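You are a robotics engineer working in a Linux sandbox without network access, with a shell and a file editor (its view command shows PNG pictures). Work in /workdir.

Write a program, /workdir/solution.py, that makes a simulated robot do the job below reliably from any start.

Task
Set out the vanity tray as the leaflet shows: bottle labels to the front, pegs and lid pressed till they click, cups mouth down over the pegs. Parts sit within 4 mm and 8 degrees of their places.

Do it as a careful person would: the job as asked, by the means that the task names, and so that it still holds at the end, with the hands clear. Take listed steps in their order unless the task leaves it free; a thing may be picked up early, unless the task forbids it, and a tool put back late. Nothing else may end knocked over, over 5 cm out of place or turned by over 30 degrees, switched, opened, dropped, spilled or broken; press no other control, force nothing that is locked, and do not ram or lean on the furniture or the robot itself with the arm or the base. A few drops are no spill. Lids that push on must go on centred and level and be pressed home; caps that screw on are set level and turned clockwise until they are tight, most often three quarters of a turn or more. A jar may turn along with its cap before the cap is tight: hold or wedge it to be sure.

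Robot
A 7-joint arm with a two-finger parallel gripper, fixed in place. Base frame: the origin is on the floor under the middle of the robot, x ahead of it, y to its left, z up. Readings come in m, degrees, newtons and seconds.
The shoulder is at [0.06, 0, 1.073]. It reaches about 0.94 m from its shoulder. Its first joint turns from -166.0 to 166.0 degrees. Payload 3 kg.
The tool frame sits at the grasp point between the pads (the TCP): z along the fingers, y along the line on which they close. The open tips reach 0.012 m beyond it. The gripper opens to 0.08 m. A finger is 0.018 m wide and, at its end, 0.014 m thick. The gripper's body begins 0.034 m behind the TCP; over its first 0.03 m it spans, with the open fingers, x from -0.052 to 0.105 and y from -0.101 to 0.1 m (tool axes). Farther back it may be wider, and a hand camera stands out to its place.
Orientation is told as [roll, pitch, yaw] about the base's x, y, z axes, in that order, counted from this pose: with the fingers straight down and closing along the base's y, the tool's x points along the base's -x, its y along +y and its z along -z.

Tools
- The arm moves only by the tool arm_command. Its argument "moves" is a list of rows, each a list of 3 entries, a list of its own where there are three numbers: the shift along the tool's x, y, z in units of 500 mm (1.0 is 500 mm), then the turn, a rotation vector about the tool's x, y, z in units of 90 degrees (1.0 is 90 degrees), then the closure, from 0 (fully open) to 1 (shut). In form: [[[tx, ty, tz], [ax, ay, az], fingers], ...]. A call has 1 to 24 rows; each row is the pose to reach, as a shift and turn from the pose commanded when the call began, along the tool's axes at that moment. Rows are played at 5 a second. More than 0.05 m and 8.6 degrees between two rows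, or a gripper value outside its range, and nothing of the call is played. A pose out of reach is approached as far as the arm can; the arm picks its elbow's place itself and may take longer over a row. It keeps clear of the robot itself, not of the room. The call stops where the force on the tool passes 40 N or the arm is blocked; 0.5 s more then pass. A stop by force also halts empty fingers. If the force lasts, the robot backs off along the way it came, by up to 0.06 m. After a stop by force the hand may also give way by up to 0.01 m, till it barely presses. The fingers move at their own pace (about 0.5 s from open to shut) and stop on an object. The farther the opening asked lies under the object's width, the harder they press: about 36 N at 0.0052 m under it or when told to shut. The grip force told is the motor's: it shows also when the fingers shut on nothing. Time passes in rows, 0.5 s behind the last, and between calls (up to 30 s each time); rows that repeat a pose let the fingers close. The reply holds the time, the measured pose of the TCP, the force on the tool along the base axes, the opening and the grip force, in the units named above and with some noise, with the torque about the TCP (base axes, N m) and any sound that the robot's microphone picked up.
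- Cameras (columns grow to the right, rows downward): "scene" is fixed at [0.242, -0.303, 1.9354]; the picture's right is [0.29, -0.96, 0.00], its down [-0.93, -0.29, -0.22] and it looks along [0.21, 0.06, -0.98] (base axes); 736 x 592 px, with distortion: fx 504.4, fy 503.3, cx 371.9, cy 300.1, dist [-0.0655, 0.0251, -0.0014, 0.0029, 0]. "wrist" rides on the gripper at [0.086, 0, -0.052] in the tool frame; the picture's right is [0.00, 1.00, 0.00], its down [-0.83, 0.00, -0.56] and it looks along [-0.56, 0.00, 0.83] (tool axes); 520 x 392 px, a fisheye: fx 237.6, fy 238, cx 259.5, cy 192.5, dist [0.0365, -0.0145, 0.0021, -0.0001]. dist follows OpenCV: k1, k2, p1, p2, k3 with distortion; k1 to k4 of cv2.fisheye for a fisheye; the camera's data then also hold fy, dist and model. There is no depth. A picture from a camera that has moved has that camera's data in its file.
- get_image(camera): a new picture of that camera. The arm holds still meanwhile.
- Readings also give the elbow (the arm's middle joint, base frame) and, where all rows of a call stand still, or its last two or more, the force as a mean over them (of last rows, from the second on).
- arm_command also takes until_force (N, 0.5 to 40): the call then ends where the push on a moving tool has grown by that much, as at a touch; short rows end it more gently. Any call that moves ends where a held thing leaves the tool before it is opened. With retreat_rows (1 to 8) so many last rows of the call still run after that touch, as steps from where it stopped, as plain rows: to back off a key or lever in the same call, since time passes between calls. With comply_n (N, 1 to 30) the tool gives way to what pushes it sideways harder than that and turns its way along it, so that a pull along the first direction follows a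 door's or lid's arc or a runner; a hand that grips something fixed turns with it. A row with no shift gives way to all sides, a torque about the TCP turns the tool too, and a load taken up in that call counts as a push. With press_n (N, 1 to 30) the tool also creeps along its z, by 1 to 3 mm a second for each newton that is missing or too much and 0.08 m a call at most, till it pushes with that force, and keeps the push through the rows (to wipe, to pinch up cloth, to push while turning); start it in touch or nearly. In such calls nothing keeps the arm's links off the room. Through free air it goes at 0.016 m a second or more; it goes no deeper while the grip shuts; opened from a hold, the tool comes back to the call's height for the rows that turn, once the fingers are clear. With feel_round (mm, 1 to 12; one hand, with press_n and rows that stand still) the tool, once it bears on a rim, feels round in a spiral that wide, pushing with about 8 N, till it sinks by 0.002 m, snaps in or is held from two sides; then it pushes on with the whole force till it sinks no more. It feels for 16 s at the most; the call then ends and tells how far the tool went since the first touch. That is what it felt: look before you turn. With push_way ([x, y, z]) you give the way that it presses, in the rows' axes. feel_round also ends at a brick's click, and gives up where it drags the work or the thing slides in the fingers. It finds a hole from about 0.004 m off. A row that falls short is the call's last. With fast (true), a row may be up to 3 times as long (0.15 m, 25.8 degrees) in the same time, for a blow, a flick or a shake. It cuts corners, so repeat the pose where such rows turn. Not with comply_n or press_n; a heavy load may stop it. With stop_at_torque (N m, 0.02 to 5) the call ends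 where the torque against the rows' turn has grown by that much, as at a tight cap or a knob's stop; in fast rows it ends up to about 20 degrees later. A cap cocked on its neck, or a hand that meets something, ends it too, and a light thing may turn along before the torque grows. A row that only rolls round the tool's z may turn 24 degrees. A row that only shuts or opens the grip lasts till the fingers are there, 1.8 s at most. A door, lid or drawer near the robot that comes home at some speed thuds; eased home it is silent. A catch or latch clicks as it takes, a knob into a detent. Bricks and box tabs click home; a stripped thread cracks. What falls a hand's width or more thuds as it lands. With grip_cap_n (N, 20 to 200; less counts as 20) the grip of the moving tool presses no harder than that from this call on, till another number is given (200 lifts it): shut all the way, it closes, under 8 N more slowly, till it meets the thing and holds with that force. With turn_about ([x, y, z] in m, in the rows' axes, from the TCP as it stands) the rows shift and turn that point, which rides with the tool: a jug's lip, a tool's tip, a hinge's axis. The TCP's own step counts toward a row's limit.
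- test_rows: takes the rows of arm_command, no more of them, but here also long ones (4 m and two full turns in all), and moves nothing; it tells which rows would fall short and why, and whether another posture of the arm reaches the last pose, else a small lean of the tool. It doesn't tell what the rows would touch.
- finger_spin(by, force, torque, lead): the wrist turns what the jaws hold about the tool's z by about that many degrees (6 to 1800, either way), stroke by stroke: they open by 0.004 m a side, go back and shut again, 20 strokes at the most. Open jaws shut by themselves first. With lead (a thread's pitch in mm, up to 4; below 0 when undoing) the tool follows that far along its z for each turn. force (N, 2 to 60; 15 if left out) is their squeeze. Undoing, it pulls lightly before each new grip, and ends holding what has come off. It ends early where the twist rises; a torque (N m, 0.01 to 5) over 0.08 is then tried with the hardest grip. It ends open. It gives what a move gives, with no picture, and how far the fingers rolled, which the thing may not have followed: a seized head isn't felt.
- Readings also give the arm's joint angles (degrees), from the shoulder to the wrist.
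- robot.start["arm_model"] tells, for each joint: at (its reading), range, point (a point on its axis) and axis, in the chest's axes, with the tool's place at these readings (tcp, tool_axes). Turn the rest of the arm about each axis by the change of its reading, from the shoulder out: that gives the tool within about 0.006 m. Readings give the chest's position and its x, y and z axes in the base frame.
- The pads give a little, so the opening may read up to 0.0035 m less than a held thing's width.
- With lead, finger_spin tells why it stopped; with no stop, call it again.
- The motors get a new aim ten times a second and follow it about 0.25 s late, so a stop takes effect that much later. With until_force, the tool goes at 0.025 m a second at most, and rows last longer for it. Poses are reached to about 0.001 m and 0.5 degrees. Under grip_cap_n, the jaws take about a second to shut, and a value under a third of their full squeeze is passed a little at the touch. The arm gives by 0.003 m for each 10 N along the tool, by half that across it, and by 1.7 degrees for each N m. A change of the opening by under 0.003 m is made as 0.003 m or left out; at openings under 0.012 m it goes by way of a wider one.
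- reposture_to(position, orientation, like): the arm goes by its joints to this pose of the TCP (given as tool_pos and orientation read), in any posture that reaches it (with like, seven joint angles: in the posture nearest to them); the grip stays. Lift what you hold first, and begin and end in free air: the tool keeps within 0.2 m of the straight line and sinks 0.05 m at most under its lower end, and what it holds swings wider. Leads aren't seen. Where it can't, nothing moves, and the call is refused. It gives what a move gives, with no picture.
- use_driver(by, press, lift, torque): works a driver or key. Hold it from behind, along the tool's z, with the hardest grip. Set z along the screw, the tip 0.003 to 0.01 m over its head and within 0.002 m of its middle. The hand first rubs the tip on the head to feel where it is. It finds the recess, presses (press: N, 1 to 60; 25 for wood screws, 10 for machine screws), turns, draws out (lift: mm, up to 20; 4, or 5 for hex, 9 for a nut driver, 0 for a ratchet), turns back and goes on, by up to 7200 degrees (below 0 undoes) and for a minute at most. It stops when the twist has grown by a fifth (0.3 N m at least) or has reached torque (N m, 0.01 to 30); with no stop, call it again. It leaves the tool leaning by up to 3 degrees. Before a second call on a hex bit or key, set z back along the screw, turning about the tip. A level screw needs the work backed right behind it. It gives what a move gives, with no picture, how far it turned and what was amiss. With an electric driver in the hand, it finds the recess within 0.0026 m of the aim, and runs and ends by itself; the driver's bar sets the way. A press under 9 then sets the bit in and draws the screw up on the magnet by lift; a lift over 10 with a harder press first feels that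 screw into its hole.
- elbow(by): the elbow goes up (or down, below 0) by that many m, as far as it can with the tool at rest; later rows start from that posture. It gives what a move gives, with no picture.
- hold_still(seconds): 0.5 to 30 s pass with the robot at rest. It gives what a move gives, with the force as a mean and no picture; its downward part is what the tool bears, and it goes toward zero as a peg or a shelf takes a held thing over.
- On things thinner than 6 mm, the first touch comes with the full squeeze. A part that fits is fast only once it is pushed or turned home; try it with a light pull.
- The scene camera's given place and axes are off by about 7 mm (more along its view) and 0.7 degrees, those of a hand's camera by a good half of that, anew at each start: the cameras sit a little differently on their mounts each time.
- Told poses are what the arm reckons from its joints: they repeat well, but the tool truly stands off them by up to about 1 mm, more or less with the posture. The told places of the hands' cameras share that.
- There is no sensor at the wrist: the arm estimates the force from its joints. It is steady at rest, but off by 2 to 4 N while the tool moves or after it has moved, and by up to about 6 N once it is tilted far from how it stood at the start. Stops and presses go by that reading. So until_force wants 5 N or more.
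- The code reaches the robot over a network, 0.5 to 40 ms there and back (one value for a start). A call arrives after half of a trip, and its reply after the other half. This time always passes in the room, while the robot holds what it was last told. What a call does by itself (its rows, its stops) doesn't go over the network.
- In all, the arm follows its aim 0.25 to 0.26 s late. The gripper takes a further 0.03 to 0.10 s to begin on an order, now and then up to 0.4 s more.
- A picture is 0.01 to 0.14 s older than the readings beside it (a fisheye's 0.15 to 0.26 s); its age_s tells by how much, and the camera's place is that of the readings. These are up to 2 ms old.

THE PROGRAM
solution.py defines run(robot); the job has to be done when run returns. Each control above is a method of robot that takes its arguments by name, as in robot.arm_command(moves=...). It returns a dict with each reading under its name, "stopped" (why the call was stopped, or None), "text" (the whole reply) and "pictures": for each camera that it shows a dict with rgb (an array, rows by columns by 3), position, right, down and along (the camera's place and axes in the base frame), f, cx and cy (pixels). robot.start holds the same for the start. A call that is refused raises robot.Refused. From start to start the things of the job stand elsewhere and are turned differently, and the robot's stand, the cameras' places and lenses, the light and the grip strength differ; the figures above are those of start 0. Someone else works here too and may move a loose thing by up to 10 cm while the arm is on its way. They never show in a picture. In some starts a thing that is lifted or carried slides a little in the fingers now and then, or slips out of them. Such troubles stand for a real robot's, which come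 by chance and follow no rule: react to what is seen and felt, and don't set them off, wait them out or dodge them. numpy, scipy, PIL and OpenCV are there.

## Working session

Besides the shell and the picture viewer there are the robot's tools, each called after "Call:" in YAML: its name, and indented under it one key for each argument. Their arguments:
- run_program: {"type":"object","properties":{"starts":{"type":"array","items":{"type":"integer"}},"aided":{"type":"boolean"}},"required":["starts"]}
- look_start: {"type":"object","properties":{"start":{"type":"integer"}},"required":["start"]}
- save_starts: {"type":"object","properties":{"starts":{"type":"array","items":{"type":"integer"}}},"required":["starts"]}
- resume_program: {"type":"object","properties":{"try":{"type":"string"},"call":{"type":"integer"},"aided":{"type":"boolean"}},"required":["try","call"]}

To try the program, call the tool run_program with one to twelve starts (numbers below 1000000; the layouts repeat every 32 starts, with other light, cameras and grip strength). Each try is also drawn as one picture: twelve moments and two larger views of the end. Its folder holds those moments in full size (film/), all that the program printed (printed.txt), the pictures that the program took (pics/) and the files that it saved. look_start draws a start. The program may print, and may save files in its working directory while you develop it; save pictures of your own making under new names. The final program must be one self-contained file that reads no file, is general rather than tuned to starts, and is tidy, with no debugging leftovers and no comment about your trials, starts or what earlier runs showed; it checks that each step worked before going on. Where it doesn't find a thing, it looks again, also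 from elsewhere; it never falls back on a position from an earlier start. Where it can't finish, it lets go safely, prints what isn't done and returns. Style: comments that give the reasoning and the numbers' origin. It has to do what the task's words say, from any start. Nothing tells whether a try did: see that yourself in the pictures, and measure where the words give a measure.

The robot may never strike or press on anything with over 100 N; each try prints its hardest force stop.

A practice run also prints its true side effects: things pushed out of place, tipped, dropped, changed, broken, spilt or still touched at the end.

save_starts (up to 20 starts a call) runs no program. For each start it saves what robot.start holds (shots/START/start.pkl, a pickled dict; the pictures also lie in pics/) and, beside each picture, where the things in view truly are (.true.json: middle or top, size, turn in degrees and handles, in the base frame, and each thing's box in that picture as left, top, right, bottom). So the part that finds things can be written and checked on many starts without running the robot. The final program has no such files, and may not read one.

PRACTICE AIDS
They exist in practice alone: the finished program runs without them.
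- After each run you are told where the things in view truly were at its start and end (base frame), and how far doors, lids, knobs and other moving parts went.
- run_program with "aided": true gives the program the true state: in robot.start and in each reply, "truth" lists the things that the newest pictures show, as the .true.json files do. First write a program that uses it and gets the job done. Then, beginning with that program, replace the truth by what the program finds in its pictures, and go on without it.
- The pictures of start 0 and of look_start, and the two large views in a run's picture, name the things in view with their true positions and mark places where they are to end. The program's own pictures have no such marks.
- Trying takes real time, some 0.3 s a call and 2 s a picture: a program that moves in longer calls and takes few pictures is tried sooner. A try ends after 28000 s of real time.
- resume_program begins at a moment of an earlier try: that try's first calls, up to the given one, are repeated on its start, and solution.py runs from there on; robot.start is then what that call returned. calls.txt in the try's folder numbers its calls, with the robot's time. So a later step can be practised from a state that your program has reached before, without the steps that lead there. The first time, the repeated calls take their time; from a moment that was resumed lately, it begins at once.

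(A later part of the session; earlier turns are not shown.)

```bash
cd /workdir && ls && wc -l src/*.py && ls runs | tail -20
```

```text
bak
dev
pics
runs
shots
solution.py
src
start0
tmp
   232 src/a_geom.py
   160 src/b_view.py
   287 src/c_parts.py
   506 src/d_find.py
   239 src/e_arm.py
   482 src/f_plan.py
   606 src/g_job.py
    11 src/z_run.py
  2523 total
030_start20
030_start21
031_start4
031_start5
032_start6
032_start8
033_start12
033_start13
034_start64
034_start65
034_start66
034_start67
034_start73
034_start74
034_start75
034_start78
034_start79
034_start80
034_start81
034_start83
```

```bash
cd /workdir && cat src/g_job.py
```

```text
# ----------------------------------------------------------------------------------------------
# The job
# ----------------------------------------------------------------------------------------------

@dataclass
class Load:
    """The part in the fingers."""
    thing: Thing
    grip: Grip
    pose: np.ndarray    # in the tool frame
    width: float        # the opening that was read once it was gripped
    origin: Place
    taken_at: np.ndarray

    @property
    def edge_on(self):
        """Whether the camera sees no more of it than a thin edge."""
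        return self.grip.hold.width < 5

    def skin(self):
        return transform(self.pose, self.thing.kind.shape.skin(7 * MM))

    def as_seen(self, step):
        """Its pose in the tool frame after a shift and a turn, and wider between the pads by a share."""
        squash = (self.width / MM + 1) / self.grip.hold.width if self.thing.kind.dent else 1
        return stepped(step) @ np.diag([1, squash + step[6], 1, 1]) @ self.pose

    def fit(self, views, others, reaches, start=(0, 0, 0), slack=1.0):
        """Fits it to pictures: (support, pose). It starts so far (mm) along the pads and down
        between them, and turned by so many degrees."""
        kind = self.thing.kind
        along, sink, turn = start
        slack = max(slack, 3 * lying(self.origin.pose))     # the tips' mere corners hold it less firmly
        start = np.array([*(along * MM * np.eye(3)[0] - sink * MM * views[0].tool[2, :3]), 0, turn * DEG, 0, 0])
        # The pads give a little. What is held by one end droops, and what came out of a holder may
        # have leant in it. Rounded edges make it look narrower, which must not pass for distance.
        sigma = [0.8 * MM * slack, 0.4 * MM, 0.6 * MM * slack, (1 if self.grip.hold.x else 0.3) * DEG,
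                 (0.8 if self.thing.home else 0.4) * DEG * slack, 0.3 * DEG,
                 (2 if kind.dent else 0.5) * MM / np.ptp(transform(self.pose, kind.shape.corners())[:, 1])]
        fit = fit_edges(kind.shape, lambda step: [(view, view.camera, view.tool @ self.as_seen(start + step))
                                                  for view in views], sigma, reaches, others)
        return fit.support, stepped(start + fit.step) @ self.pose

    def fit_slid(self, views, others, alongs=(0,), sinks=(0,), turns=(0,), slack=3):
        """The best fit among these ways in which it can have slid between the pads."""
        return max((self.fit(views, others, (4, 3, 2, 2), start, slack) for start in product(alongs, sinks, turns)),
                   key=lambda fit: fit[0])


SINKS = range(0, 24, 4)     # mm; a part that has slid farther is no longer between the pads
# The pockets leave about 1 mm of play. A part that lands on the rim twice is tried off by so many
# millimetres along the pads, where the pictures tell least, and across them.
TRIES = [(0, 0), (0, 0), (-1.4, 0), (1.4, 0), (0, -1.4), (0, 1.4), (-2.7, 0), (2.7, 0),
         (-1, -1), (1, 1), (1, -1), (-1, 1), (0, -2.7), (0, 2.7), (-4, 0), (4, 0)]


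class Job:
    def __init__(self, robot):
        self.arm = Arm(robot)
        self.world = World()
        self.load = None
        self.astray = []        # things that are not where they were thought to be
        self.cleared = []       # things that only seemed so, for the way the hand looked at them

    # Getting about ---------------------------------------------------------------------------

    def check_load(self, look=False):
        """Raises trouble if the fingers have lost their load."""
        arm, load = self.arm, self.load
        if load is None:
            return
        if load.thing.kind.dent:    # so light a grip hardly shows in the readings
            there = (not (look or arm.alarmed)
                     or load.fit_slid([arm.look()], self.world.obstacles(), sinks=SINKS)[0] > 0.35)
        else:
            there = arm.width > 0.6 * load.width and arm.state["gripper_force"] > 5
        if not there:
            # It has fallen to the counter, or on to what stands there, somewhere under the hand.
            T = arm.tool @ load.pose
            self.world.put(load.thing, upright(*T[:2, 3], self.world.counter, yaw_of(T)))
            self.load = self.world.carried = None
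            load.thing.label = 0
            self.astray.append(load.thing)
            raise Trouble(f"the {load.thing.name} slipped out of the fingers")

    def move(self, poses, **options):
        arm = self.arm
        for _ in range(3):
            arrived = arm.follow(poses, **options)
            self.check_load()
            if arrived:
                return
            if arm.state["stopped"] and not arm.alarmed:
                break
            poses = poses[np.argmin([gap(arm.tool, T)[0] for T in poses]):]
        raise Trouble(f"the arm did not get there ({arm.state['stopped'] or 'out of reach'})")

    def route(self, goal):
        """A way to the goal. A load is carried low, so as not to fall far. The empty hand goes high
        if it can, over things that someone may have moved meanwhile."""
        arm, terrain = self.arm, self.world.terrain()
        skin = gripper_skin(max(arm.width, arm.opening))
        if self.load:
            return plan_route(arm.chain, terrain, arm.tool, arm.joints, goal, np.vstack([skin, self.load.skin()]))
        return (plan_route(arm.chain, terrain, arm.tool, arm.joints, goal, skin, goal[2, 3])
                or plan_route(arm.chain, terrain, arm.tool, arm.joints, goal, skin))

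    def travel(self, goal):
        route = self.route(goal)
        if route is None:
            raise Trouble("there is no way to get there")
        self.move(route[:-1])
        self.arm.tidy_posture()     # here it still has room all round
        self.check_load()
        if gap(self.arm.aimed, goal)[0] > 3 * MM:
            self.move([goal])

    def fly(self, position, yaw, tilt):
        """Takes a picture from high over everything; yaw counts from the bearing."""
        arm = self.arm
        bearing, radius = arm.chain.polar(np.array(position))
        for radius in np.clip(radius, 0.40, 0.74) + np.array([0, -0.05, 0.05, -0.1, 0.1, -0.16]):
            place = arm.chain.shoulder[:2] + radius * np.array([np.cos(bearing), np.sin(bearing)])
            route = self.route(pose([*place, position[2]], tool_axes(bearing + yaw * DEG, tilt * DEG)))
            if route:
                arm.follow(route)
                arm.tidy_posture()
                break
        return arm.look()

    def lower(self, goal, marks=(), force=6):
        """Goes straight down to the goal till it touches; tells how far it stopped short.

        A stop takes effect a quarter of a second late, so it crawls near the marks: the heights
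        over the goal at which a touch is to be expected."""
        arm, marks = self.arm, list(marks)
        for _ in range(5):
            before, heights = arm.tool, [max(arm.aimed[2, 3] - goal[2, 3], MM)]
            while heights[-1] > 0:
                near = any(-3 * MM < heights[-1] - mark < 6 * MM for mark in marks)
                heights.append(max(heights[-1] - (1.2 if near else 4) * MM, 0))
            arrived = arm.follow([shifted(goal, height * UP) for height in heights[1:]], until_force=force)
            self.check_load()
            # The force reading jumps by some newtons as the arm sets off, so a stop is a touch
            # only if a second try gets no farther.
            if arrived or before[2, 3] - arm.tool[2, 3] < 0.8 * MM:
                break
            marks.append(arm.tool[2, 3] - goal[2, 3])
        return arm.tool[2, 3] - goal[2, 3]

    # Surveying -------------------------------------------------------------------------------

    def find_tray(self):
        self.arm.follow([self.arm.raised(1.12 - self.arm.tool[2, 3])])
        tray = self.world.tray
        for bearing in np.radians([20, -20, 55, -55, 0]):
            out = np.array([np.cos(bearing), np.sin(bearing)])
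            view = self.fly((*(self.arm.chain.shoulder[:2] + 0.52 * out), 1.14), 0, -10)
            search = Search([view], upright(*0.5 * out, COUNTER, bearing), (1.0, 1.2), 5 * MM)
            for T in search.candidates(tray, 3):
                T, fit = fit_pose(TRAY.shape, T, [view], [0.01, 0.01, 0.01, 0.01, 0.01, 0.05], (5, 3, 2))
                if fit.support > 0.6 and fit.count > 250:
                    tray.pose = upright(*T[:2, 3], COUNTER, yaw_of(T))
                    return view
        raise Trouble("the tray is nowhere to be seen")

    def calibrate(self, views, doubt):
        """Finds how the hand camera really sits, and the tray, from pictures taken all round it.
        The camera is turned about the pads, and shifted by about doubt at most."""
        def placing(step):
            mount = pose(PAD_TIPS) @ stepped(step) @ pose(-PAD_TIPS) @ self.arm.mount
            return [(view, view.tool @ mount, nudged(start, step[6:])) for view in views]

        start = self.world.tray.pose
        sigma = [doubt] * 3 + [0.5 * DEG] * 3 + [0.01, 0.01, 2 * MM, 0, 0, 2 * DEG]     # the tray lies flat
        fit = fit_edges(TRAY.shape, placing, sigma, (12, 9, 6, 4, 3, 2, 2))
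        for view, camera, tray in placing(fit.step):
            view.camera = camera
        self.arm.mount = inverse(view.tool) @ camera
        self.world.tray.pose, self.world.counter = tray, tray[2, 3]
        note("calibrated", round(fit.support, 3), 1000 * (place_by_pads(views) - self.arm.mount[:3, 3]))

    def sweep(self, turn=0, height=0.34):
        """Pictures of the counter all round the tray."""
        stations = [(0.44, 0, 175, -22), (0.22, 0.02, 175, -22), (-0.2, 0.1, 175, -22), (-0.42, 0.08, 175, -22),
                    (-0.44, -0.12, 0, -15), (-0.22, -0.16, 0, -15), (0.2, -0.16, 0, -15), (0.44, -0.14, 0, -15)]
        return [self.fly(transform(self.world.tray.pose, (x, y, height)), yaw + turn, tilt)
                for x, y, yaw, tilt in stations]

    def survey(self):
        world = self.world
        views = [self.find_tray()]
        over = transform(world.tray.pose, (0, -0.04, 0.29))
        views += [self.fly(over, yaw, tilt) for yaw, tilt in ((-85, 0), (0, 18), (0, -25), (90, 0), (175, 0))]
        self.calibrate(views, 5 * MM)
        # From afar a shift of the camera looks much like a turn; the pads, close by, tell them apart.
        self.arm.mount[:3, 3] = place_by_pads(views)
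        self.calibrate(views, 0)
        views += self.sweep()
        world.take_stock(views)
        if len(world.standing()) < len(world.things):
            world.take_stock(views + self.sweep(turn=-80, height=0.31))
        corners = np.vstack([transform(T, shape.corners()) for shape, T in world.obstacles()])
        world.extent = Delaunay(corners[corners[:, 2] < world.counter + 5 * MM, :2])

    def look_round(self, thing, near):
        """Seeks a thing about this pose, from two sides or four: (sighting, pictures)."""
        views = []
        for yaws in ((0, 180), (90, -90)):
            views += [self.fly((*thing.kind.middle(near)[:2], self.world.counter + 0.29), yaw, -22) for yaw in yaws]
            sighting = self.world.search_round(thing, near, views)
            note(f"   relocate {thing.name} {sighting.rating:.2f}", sighting.pose is not None and (sighting.pose[:3, 3] - near[:3, 3]) * 1000, 0 if sighting.pose is None else round(lean_of(sighting.pose) / DEG))
            # What lies may be propped on something, which takes pictures from all sides to tell.
            if sighting.rating > (SURE if sighting.host else PLAIN) and lean_of(sighting.pose) < 5 * DEG:
                break
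        return sighting, views

    def seek(self, thing):
        """Looks for a thing that is not where it was: near there, and unless it is plain to see
        there, all over the counter. If it is nowhere, it is left without a pose."""
        world, near, best, views = self.world, thing.pose, Sighting(), []
        if near is None and thing.home and world.home(thing).host.pose is not None:
            near = world.home(thing).pose
        if near is not None:
            best, views = self.look_round(thing, near)
        if best.rating < (SURE if best.host else PLAIN):
            search = world.whole_counter(views + self.sweep(-40, 0.31), thing, *world.contents(thing))
            afar = world.search_for(thing, search, groups=3)
            note(f"   afar {afar.rating:.2f}")
            promising = afar.rating > max(best.rating - 0.1, GONE)
            if promising and (best.rating < SURE or gap(afar.pose, best.pose)[0] > 0.1):
                best, views = max((best, views), self.look_round(thing, afar.pose), key=lambda pair: pair[0].rating)
        if best.rating > SURE:
            world.accept(thing, best, views)
        else:
            world.forget(thing)

    # Taking ----------------------------------------------------------------------------------

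    def approach(self, move):
        """Comes down over the part; tells whether all is still as the move was planned for."""
        thing, world, arm, planned = move.thing, self.world, self.arm, move.thing.pose
        arm.opening = move.grip.opening
        hover = over(thing, planned @ move.grip.tool, arm.opening)
        high = shifted(hover, max(world.counter + 0.24 - hover[2, 3], 0.03) * UP)
        views = []
        if self.route(high):
            self.travel(high)
            views.append(arm.look())
            loose = [other for other in world.standing(*self.cleared) if not other.host]
            self.astray += world.missing(loose, views[0])
            if self.astray:
                return False
            if len(world.standing()) < len(world.things):   # what has not been found may be in the way
                self.descend(hover)
            else:
                self.move([hover], stride=0.02)
        else:
            self.travel(hover)
        views.append(arm.look())
        # It may have been moved since the first picture.
        latest = world.refine(thing, thing.pose, views[-1:])[1]
        note(f"  latest {latest:.2f}")
        if latest < FOUND and not thing.host and thing not in self.cleared:
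            self.astray.append(thing)
            return False
        if thing.kind is SIGN and thing.host:   # edge on it shows little; its slot tells more
            T, rating = world.refine(thing.host, thing.host.pose, views)
            note(f"  holder {rating:.2f}", 1000 * (T[:3, 3] - thing.host.pose[:3, 3]))
            if rating > FOUND:
                world.put(thing.host, T)
        T, rating = world.remeasure(thing, views)
        note(f"  hover {rating:.2f}", 1000 * (T[:3, 3] - planned[:3, 3]), round(wrap(yaw_of(T) - yaw_of(planned)) / DEG, 1))
        doubles, others = thing.kind.doubles(T), world.obstacles(thing)
        counts = [sum(view.confirms(thing.kind.shape, each, others) for view in views) for each in doubles]
        if len(doubles) > 1: note(f"  alike {counts[0]:.0f} {max(counts):.0f} {np.median(counts):.0f}", np.argmax(counts))
< truncated lines 279-330 >
... grip = move.thing, self.arm, move.grip
        start = thing.pose @ grip.tool
        shift = (move.place.pose @ grip.tool - start)[:3, 3]
        thing.failed += (grip,)     # it is not shoved the same way twice
        self.astray.append(thing)
        self.descend(start)
        self.world.put(thing, move.place.pose)
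        if grip.opening:
            for opening in [*np.linspace(grip.opening, (grip.hold.width + 2) * MM, 5)[1:], grip.opening]:
                arm.set_opening(opening, grip_cap_n=20)
                note("  turned", arm.width)
        else:
            arm.follow([shifted(start, shift + RUN_UP * unit(shift))], stride=4 * MM, until_force=10)
            note("  shoved", arm.state["stopped"], 1000 * (arm.tool - move.place.pose @ move.grip.tool)[:3, 3])
        self.move([over(thing, arm.aimed, grip.opening)], stride=0.012)

    # Setting down ----------------------------------------------------------------------------

    def aim(self, place):
        """The tool's pose that has the part at the place."""
        return place.pose @ inverse(self.load.pose)

    def clear_of(self, tool, room):
        """The tool raised till the part that it holds is so far over all that is under it."""
        headroom = self.world.terrain().headroom(transform(tool, self.load.skin()), 2)
        return shifted(tool, (room - headroom) * UP)

    def feel_foot(self, place):
        """Finds by touch how far the part has slid, by setting it on the rim beside its place."""
        arm, load = self.arm, self.load
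        on_rim = shifted(self.aim(place), place.depth * UP)
        # Off to the side of a pad, the push can't turn it between the pads.
        sides = np.sign([-load.pose[1, 3]]) if load.grip.hold.x else (1, -1)
        tools = np.array([shifted(on_rim, side * off * MM * unit(on_rim[:3, 1] * [1, 1, 0]))
                          for off in (7, 4) for side in sides])
        margins = self.world.terrain().margin(carried(tools, gripper_skin(arm.width)))
        beside = tools[np.minimum(margins, 4).argmax()]
        self.move([shifted(beside, (arm.tool[2, 3] - beside[2, 3]) * UP)])
        sunk = self.lower(shifted(beside, -0.012 * UP), marks=np.arange(0, 0.04, 0.006)) - 0.012
        note("  felt", round(1000 * sunk, 1), _n())
        self.move([arm.raised(0.008)])
        if abs(sunk) > 2.5 * MM:
            load.pose = inverse(arm.tool) @ shifted(arm.tool @ load.pose, -sunk * UP)

    def gauge(self, place, views, landed, feel):
        """Finds how the part sits in the fingers now, and how a bottle's label faces in them."""
        load, others = self.load, self.world.obstacles()
        kind = load.thing.kind
        before = load.pose  # dev
        support, held = load.fit(views, others, (3, 2, 2))
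        rival, slid = load.fit_slid(views, others, sinks=SINKS)
        note(f"  gauge {support:.2f}", 1000 * (held - before)[:3, 3], f"slid {rival:.2f}", 1000 * (slid - before)[:3, 3], _n())
        if rival < 0.35:
            self.check_load(look=True)
        # Rims behind the part can pass for its own edges, so it takes a touch to prove a slide.
        sinks = np.linalg.norm(slid[:3, 3] - held[:3, 3]) > 3 * MM and rival > support + 0.15
        if place.snug(kind) and (feel or sinks):
            self.feel_foot(place)
            support, held = load.fit(views, others, (3, 2, 2))
        # A landing on a rim pushes one side of its foot up, which can turn it between the pads.
        if landed or support < 0.45:
            rival, turned = load.fit_slid(views, others, sinks=(0,) if support > 0.45 else SINKS,
                                          turns=(0, -3, 3, -7, 7, -12, 12), slack=2)
            note(f"  refit {support:.2f} turned {rival:.2f}", 1000 * (turned - load.pose)[:3, 3], round(gap(turned, load.pose)[1] / DEG))
            held = turned if rival > support + (0.1 if landed else 0.25) else held
        load.pose = held
        if kind is BOTTLE and not lying(load.origin.pose):
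            turn = label_turn(load.thing, [(view, view.tool @ held) for view in views], others)
            note("  label", turn and round(turn / DEG))
            if turn is not None:
                load.pose, load.thing.label = held @ upright(0, 0, 0, turn), 1e3 * np.abs(wrap(ROUND_ABOUT))
            elif place.host:
                load.thing.label = 0
                raise Trouble("its label is not where it seemed to be")

    def line_up(self, place, landed, feel):
        """Looks at the part and its place from two heights over it, and corrects for both."""
        arm, world, load, views = self.arm, self.world, self.load, []
        for room in (0.04, 0.02):
            self.move([self.clear_of(self.aim(place), room)], stride=0.02)
            views.append(arm.look())
        if not load.edge_on:
            self.gauge(place, views, landed, feel)
        elif place.host:    # it hardly shows against the tray
            self.feel_foot(place)
        if place.host:
            for view in views:
                view.own.append((load.thing.kind.shape, view.tool @ load.pose))
            world.realign(place.host, views)
        if world.terrain().headroom(transform(self.aim(place), gripper_skin(load.grip.opening)), 0) < -2 * MM:
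            raise Trouble("held as it is now, it leaves the hand no room")

    def insert(self, place, offset):
        """Lowers the part at its place, off by so much; tells how high it stuck, or 0 if it is in."""
        arm, load = self.arm, self.load
        home = shifted(self.aim(place), offset)
        start = shifted(home, (place.depth + 6 * MM) * UP)
        self.move([shifted(start, max(arm.tool[2, 3] - start[2, 3], 0) * UP)], stride=0.012)
        arm.clicked = False
        height = self.lower(shifted(home, -3 * MM * UP), marks=(place.depth + 3 * MM, 3 * MM)) - 3 * MM
        # If the floor does not come, the part has been pushed up in the fingers. But a cup is held
        # too lightly for the floor to be felt.
        if height < -2.4 * MM and not load.thing.kind.dent:
            height = self.lower(shifted(home, -0.013 * UP), marks=(0.004, 0.01)) - 0.013
        note("  lowered", 1000 * offset[:2], 1000 * (arm.tool - home)[:3, 3], "of", place.depth * 1000, arm.state["ft_force"], _n())
        if not (load.thing.clicks and place.host and place.host.name == load.thing.seat[0]):
            return height if height > (3 * MM if place.snug(load.thing.kind) else 0.022) else 0
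        if not arm.clicked:
            # The arm gives by some millimetres for each 10 N, so it is sent well past the seat.
            arm.follow([arm.raised(-0.022)], stride=1.1 * MM, until_force=22)
            note("  pushed", arm.clicked, 1000 * (arm.tool - home)[:3, 3], arm.state["ft_force"])
        if not arm.clicked:
            arm.feel_round(force=25, spiral=5)
            note("  pressed", arm.clicked, 1000 * (arm.tool - home)[:3, 3], arm.state["ft_force"], arm.state["stopped"])
        return 0 if arm.clicked else max(height, place.depth)

    def prop(self):
        """Leans the sign on the back wall of its slot; tells its pose there.

        Upright on its thin foot it tips at the least jolt, by the 10 degrees that the slot allows."""
        arm, load = self.arm, self.load
        rim = pose((0, 0, load.thing.depth * MM))
        leaning = arm.tool @ load.pose @ rim @ stepped([0, 1.8 * MM, 0, -2 * DEG, 0, 0]) @ inverse(rim)
        tool = leaning @ inverse(load.pose)
        self.move([arm.raised(2 * MM), shifted(tool, 2 * MM * UP)], stride=2 * MM)
        self.lower(shifted(tool, -2 * MM * UP), marks=(2 * MM,))
        return leaning

    def release(self, T):
        """Lets go of the part, which is now at T, and lifts the hand off it."""
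        load, arm = self.load, self.arm
        self.world.put(load.thing, T)
        self.load = self.world.carried = None
        arm.set_opening(load.grip.opening)
        back = drawn_back(arm.aimed)
        self.move([back] * (back is not arm.aimed) + [over(load.thing, back, arm.opening)], stride=0.012)

    def set_down(self, place):
        thing, arm = self.load.thing, self.arm
        self.travel(self.clear_of(self.aim(place), 0.04))
        offsets = np.pad(TRIES, ((0, 0), (0, 1))) @ rotation(tool_angles(arm.tool)[0] * UP).T * MM
        height = 0
        for count, offset in enumerate(offsets if place.snug(thing.kind) else offsets[:1]):
            # If it was not the rim that stopped it, it has slid in the fingers.
            slid = count > 0 and abs(height - place.depth) > 3 * MM
            if slid or count in (0, 1, 4, 10):
                self.line_up(place, landed=count > 0 or lying(self.load.origin.pose), feel=slid)
            height = self.insert(place, offset)
            if not height:
                break
            over_rim = self.aim(place)[2, 3] + place.depth + 6 * MM
            self.move([arm.raised(max(over_rim - arm.tool[2, 3], 6 * MM))], stride=0.012)
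        else:
            raise Trouble(f"the {thing.name} does not go in")
        thing.host, thing.clicked = place.host, arm.clicked
        self.release(self.prop() if thing.kind is SIGN and place.host else place.pose)
        self.confirm(thing, place)

    def confirm(self, thing, place):
        """Looks whether the part has stayed as it was set; if it seems not, from other sides too."""
        world, views = self.world, [self.arm.look()]
        for yaw in (90, -90, None):
            T, rating = world.remeasure(thing, views, 1.5 * MM)
            askew, rival = world.best(thing, caught(thing.kind, place), views, 1.5 * MM)
            note(f"  after {rating:.2f} rival {rival:.2f}", 1000 * (T[:3, 3] - place.pose[:3, 3]), round(gap(T, place.pose)[1] / DEG, 1))
            if rating > max(rival + 0.06, FOUND) and gap(T, place.pose)[1] < 5 * DEG or yaw is None:
                break
            views.append(self.fly(place.pose[:3, 3] + 0.25 * UP, yaw, -22))
        if thing.kind is BOTTLE and place.host:
            turn = label_turn(thing, [(views[0], T)], world.obstacles(thing))
            note("  label after", turn and round(turn / DEG))
            if turn and abs(turn) > 9 * DEG:    # from up here it is read to within 6 degrees
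                T = T @ upright(0, 0, 0, turn)
        world.put(thing, askew if rival > rating + 0.1 else T)
        if max(rating, rival) > GONE:
            world.check_seat(thing)
        else:
            self.astray.append(thing)

    def recover(self):
        """After trouble: puts back what is still in the fingers, and lifts the hand clear."""
        if self.load:
            load = self.load
            # Back where it was; on the counter, so turned that the hand is as it was when it took it.
            back = load.taken_at @ load.pose
            back = back if lying(back) else upright(*load.origin.pose[:3, 3], yaw_of(back))
            try:
                self.set_down(load.origin if load.origin.host else Place(back))
            except Trouble as trouble:
                print(f"While putting the {load.thing.name} back: {trouble}.")
        self.let_go()

    def let_go(self):
        """Lowers what is in the fingers on to whatever is under it, opens, and lifts the hand clear."""
        arm, world = self.arm, self.world
        if self.load:
            thing = self.load.thing
            try:
                self.lower(arm.raised(world.counter - transform(arm.tool, self.load.skin())[:, 2].min()))
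                self.astray.append(thing)
                self.release(arm.tool @ self.load.pose)
            except Trouble as trouble:
                print(f"While letting go of the {thing.name}: {trouble}.")
        arm.set_opening(min(max(arm.opening, arm.width + 8 * MM), FULL_OPENING))
        arm.follow([arm.raised(max(world.counter + 0.22 - arm.tool[2, 3], 0))], stride=0.02)

    # The whole -------------------------------------------------------------------------------

    def round_up(self):
        """Finds the things that have gone astray, holders first, since their contents go with them."""
        astray, self.astray = self.astray, []
        astray += [thing.host for thing in astray if not thing.seated and thing.host is not self.world.tray]
        for thing in self.world.things.values():
            if thing in astray:
                self.seek(thing)
                if thing.pose is not None:
                    self.cleared.append(thing)
                    self.world.check_seat(thing)

    def see_to(self, thing):
        """Gets one part into its seat."""
        troubles = 0
        for _ in range(16):
            move = NO_MOVE
            try:
                if thing.pose is None:
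                    self.astray.append(thing)
                self.round_up()
                if thing.pose is None:
                    print(f"The {thing.name} is nowhere to be seen.")
                    note("TROUBLE lost", thing.name)
                    return
                if thing.seated or not self.world.ready_for(thing):
                    return
                move = next_move(self.arm, self.world, thing)
                if np.isinf(move.cost):
                    print(f"There is no way to take the {thing.name} and set it in.")
                    note("TROUBLE no way", thing.name)
                    return
                note(move.thing.name, "seat" if move.place.host else "SHOVE" if move.shove else "ASIDE", "cost %.1f" % move.cost, "w", move.grip.hold.width, (tool_angles(move.thing.pose @ move.grip.tool)[:2] / DEG).round(), "call", _n())
                if not self.approach(move):
                    continue
                if move.shove:
                    self.shove(move)
                else:
                    self.take(move)
                    self.set_down(move.place)
            except Trouble as trouble:
                print(f"{thing.name}: {trouble}.")
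                note("TROUBLE", trouble, _n())
                self.recover()
                if move.grip:
                    move.thing.failed += (move.grip,)
                troubles += 1
                if troubles == 5:
                    return

    def inspect(self):
        """Looks the tray over; what does not show in its seat any more is sought."""
        world = self.world
        for x in (-0.13, 0.13):
            view = self.fly(transform(world.tray.pose, (x, -0.03, 0.27)), 0, -5)
            self.astray += world.missing([thing for thing in world.standing() if thing.seated], view)
        self.round_up()

    def work(self):
        """Goes through the leaflet, and again for whatever is left."""
        self.survey()
        parts = [thing for thing in self.world.things.values() if thing.seat]
        for _ in range(3):
            for part in parts:
                if not part.seated and self.world.ready_for(part):
                    part.failed = ()
                    self.see_to(part)
            self.inspect()
            if all(part.seated for part in parts):
                break
```

```bash
cd /workdir && sed -n 275,335p src/g_job.py; cat src/z_run.py; cat dev/hook.py
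```

```text
        note(f"  hover {rating:.2f}", 1000 * (T[:3, 3] - planned[:3, 3]), round(wrap(yaw_of(T) - yaw_of(planned)) / DEG, 1))
        doubles, others = thing.kind.doubles(T), world.obstacles(thing)
        counts = [sum(view.confirms(thing.kind.shape, each, others) for view in views) for each in doubles]
        if len(doubles) > 1: note(f"  alike {counts[0]:.0f} {max(counts):.0f} {np.median(counts):.0f}", np.argmax(counts))
        if max(counts) > counts[0] + 8:
            T, rating = world.refine(thing, doubles[np.argmax(counts)], views)
        if rating >= FOUND:
            world.put(thing, T)
        elif thing not in self.cleared or rating < GONE:
            self.astray.append(thing)
            return False
        world.read_label(thing, views)
        distance, angle = gap(planned, thing.pose)
        return distance < 4 * MM and angle < 9 * DEG

    def descend(self, tool, feel=0.0):
        """Brings the empty hand straight down to this pose, or by up to feel farther, till it touches."""
        self.move([shifted(tool, (self.arm.tool[2, 3] - tool[2, 3]) * UP)])
        if self.lower(shifted(tool, -feel * UP), marks=[feel] * bool(feel), force=8) > 3 * MM + feel:
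            raise Trouble("the hand met something on its way down")

    def take(self, move):
        thing, arm, grip, kind = move.thing, self.arm, move.grip, move.thing.kind
        tool = thing.pose @ grip.tool
        self.astray.append(thing)   # until it is in the fingers
        # For the edges of the thin sign, the tips must be right down on what it lies on.
        self.descend(tool, feel=3 * MM * (kind is SIGN and lying(thing.pose)))
        if kind.dent:
            # The fingers overshoot on a soft wall and come back; the wall takes a second to follow.
            for _ in range(2):
                arm.set_opening((grip.hold.width - kind.dent) * MM)
                arm.rest(1)
        else:
            arm.set_opening(0, grip_cap_n=kind.squeeze)
            # The pads give, and so the opening reads up to 3.5 mm under the width.
            if not max(grip.hold.width - 5, 1) < arm.width / MM < grip.hold.width + 3:
                raise Trouble(f"the fingers did not close on the {thing.name}")
        self.astray.remove(thing)
        origin = Place(inverse(thing.host.pose) @ thing.pose, thing.host, 0.03) if thing.host else Place(thing.pose)
        # The pads have centred and squared it. Along them it is off by what the hand was off.
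        miss = inverse(arm.tool) @ tool
        held = stepped([miss[0, 3], 0, miss[2, 3], 0, miss[0, 2], 0]) @ inverse(grip.tool)
        self.load = load = Load(thing, grip, held, arm.width, origin, arm.tool)
        self.world.carried = thing
        thing.host, thing.seated, thing.clicked = None, False, False
        before = load.pose  # dev
        views, others = [arm.look()], self.world.obstacles()
        # A wide search would take one face of the thin sign for the other.
        support, held = load.fit(views, others, (2, 2, 2) if load.edge_on else (4, 3, 2, 2))
        rival, other = load.fit_slid(views, others, alongs=(-2.5, 2.5), slack=1)
        load.pose = other if rival > support + 0.15 and not load.edge_on else held
        note(f"  closed w{arm.width * 1000:.1f} f{arm.state['gripper_force']} s{support:.2f} r{rival:.2f}", 1000 * (load.pose - before)[:3, 3])

    def shove(self, move):
        """Pushes or turns a fallen part out of a tight corner, slowly, so that it does not roll on."""
        thing, arm, grip = move.thing, self.arm, move.grip
        start = thing.pose @ grip.tool
        shift = (move.place.pose @ grip.tool - start)[:3, 3]
        thing.failed += (grip,)     # it is not shoved the same way twice
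        self.astray.append(thing)
        self.descend(start)


def run(robot):
    job = Job(robot)
    try:
        job.work()
    except Trouble as trouble:
        print(f"Giving up: {trouble}.")
        job.let_go()
    left = [thing.name for thing in job.world.things.values() if thing.seat and not thing.seated]
    print("Not done: " + ", ".join(left) + "." if left else "The tray is set out.")


# ---- development logging (never in the final file)
import time as _time
_T = {}
import pickle as _pickle, traceback as _tb, base64 as _b64
_LOG = {"pics": [], "calls": [], "states": {}}
_STATE = None
_ONLY = []
_DROP = []
_DROPPING = []
#STATE
_TN={'caddy':'amenity caddy','dispenser':'hand wash dispenser','yellow carton':'shower cap carton','pink carton':'cotton bud carton','teal kit':'teal dental kit','orange kit':'orange dental kit','soap':'lavender soap','shampoo':'shampoo miniature','shower gel':'shower gel miniature','body lotion':'body lotion miniature','left cup':'rinse cup','right cup':'rinse cup','dish':'china soap dish','conditioner':'conditioner miniature','jar':'cotton pad jar','comb':'comb carton','sign':'welcome sign','left peg':'cup peg','right peg':'cup peg','lid':'wooden jar lid'}
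_BASE = _STATE["call"] if _STATE else 0
def _n(): return _BASE + len(_LOG["calls"])
class _Spy:
    def __init__(s, r): s.r = r; s.start = _STATE["start"] if _STATE else r.start; s.Refused = r.Refused
    def __getattr__(s, n):
        def call(**kw):
            if len(_LOG["calls"]) > 1300 + 100 * _DROPS or sum(x.startswith("TROUBLE") for x in _NOTES) > 7 + 2 * _DROPS: raise SystemError("dev guard")
            dropping = n == "arm_command" and _DROPPING and _DROPPING.pop()
            if dropping:
                rows = kw["moves"]; k = min(int(np.random.default_rng(_n()).choice([2, 2, 3, 3, 3, 4, 4, 5, 5, 6, 8, 12])), len(rows) - 5)
                wide = max(1 - (_JOB[0].arm.width + 0.012) / 0.08, 0)
                kw = dict(moves=rows[:k] + [[r[0], r[1], wide] for r in (rows[k], rows[k + 1], rows[k + 2], rows[k + 2])] + [rows[k + 2]] * 4)
            _t0 = _time.time(); out = getattr(s.r, n)(**kw); _e = _T.setdefault(n, [0, 0.0]); _e[0] += 1; _e[1] += _time.time() - _t0; out['wall'] = _time.time() - _t0
            if dropping: out["stopped"] = "DROPPED in row %d: the held thing left the tool" % k; note("   at", out["tool_pos"])
            j = _JOB[0]
            if n == "get_image":
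                _LOG["pics"].append(dict(width=j.arm.width, tool=j.arm.tool, truth=out.get("truth"), call=_n() + 1, camera=kw["camera"],
                    poses={k: t.pose for k, t in j.world.things.items()}, holding=j.load and j.load.thing.name, held=j.load and j.load.pose))
            _LOG["calls"].append((n, kw, {k: v for k, v in out.items() if k not in ("pictures", "truth")}))
            if out.get("heard"): note("   HEARD", out["heard"], "call", _n())
            if out.get("stopped") and "as much as was asked" not in out["stopped"] and "bears again" not in out["stopped"]: note("   STOPPED", out["stopped"][:70], "call", _n())
            return out
        return call
_JOB = []
_init = Job.__init__
def _init2(self, robot):
    _JOB.append(self); _init(self, robot)
    if _STATE:
        self.arm.state, self.arm.opening, self.arm.mount = _STATE["arm"]
        self.world.counter = _STATE["counter"]; self.world.extent = Delaunay(_STATE["extent"])
        for k, (p, host, seated, label) in _STATE["things"].items():
            t = self.world.things[k]; t.pose, t.host, t.seated, t.label = p, host and self.world.things[host], seated, label
        self.survey = lambda: None
Job.__init__ = _init2
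_see = Job.see_to
def _see2(self, thing):
    if not thing.seated:
        w, a = self.world, self.arm
        st = {k: v for k, v in a.robot.start.items() if k not in ("pictures", "truth")}
        st["pictures"] = {"wrist": {k: v for k, v in a.robot.start["pictures"]["wrist"].items() if k != "rgb"}}
        _LOG["states"].setdefault(thing.name, dict(call=_n(), start=st, arm=({k: v for k, v in a.state.items() if k not in ("pictures", "truth")}, a.opening, a.mount),
            counter=w.counter, extent=w.extent.points, things={k: (t.pose, t.host and t.host.name, t.seated, t.label) for k, t in w.things.items()}))
    if _ONLY and thing.name not in _ONLY: return
    _see(self, thing)
Job.see_to = _see2
_DROPS = len(_DROP)
_follow, _travel = Arm.follow, Job.travel
def _travel2(self, goal):
    if self.load and self.load.thing.name in _DROP:
        _DROP.remove(self.load.thing.name); _DROPPING.append(True)
    _travel(self, goal)
Job.travel = _travel2
_seek = Job.seek
def _seek2(self, thing):
    _seek(self, thing)
    found = thing.pose is not None
    for t in _LOG["pics"][-1].get("truth") or []:
        if t["name"] == _TN.get(thing.name) and "centre" in t: note("   TRUTH", thing.name, t["centre"], "tilt", t["tilt"], "yaw", t["yaw"], t["foot_top_z"], "err", 1000 * (thing.kind.middle(thing.pose) - t["centre"]) if found else None, "lean", round(lean_of(thing.pose) / DEG) if found else 0)
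Job.seek = _seek2
_run = run
def run(robot):
    np.set_printoptions(precision=1, suppress=True, linewidth=200)
    _t0 = _time.time()
    try:
        _run(_Spy(robot))
    except Exception:
        print(_tb.format_exc()); raise
    finally:
        note('TIMES', round(_time.time() - _t0), 'cpu', round(_time.process_time()), {k: (v[0], round(v[1])) for k, v in _T.items()})
        j = _JOB[0]
        _LOG.update(base=_BASE, mount=j.arm.mount, tray=j.world.tray.pose, counter=j.world.counter, start={k: v for k, v in j.arm.robot.start.items() if k != "pictures"},
                    end={k: (t.pose, t.seated) for k, t in j.world.things.items()})
        _pickle.dump(_LOG, open("log.pkl", "wb"))

_NOTES = []
def note(*w):
    _NOTES.append(" ".join(str(x) for x in w)); open("notes.txt", "w").write("\n".join(_NOTES) + "\n")
```

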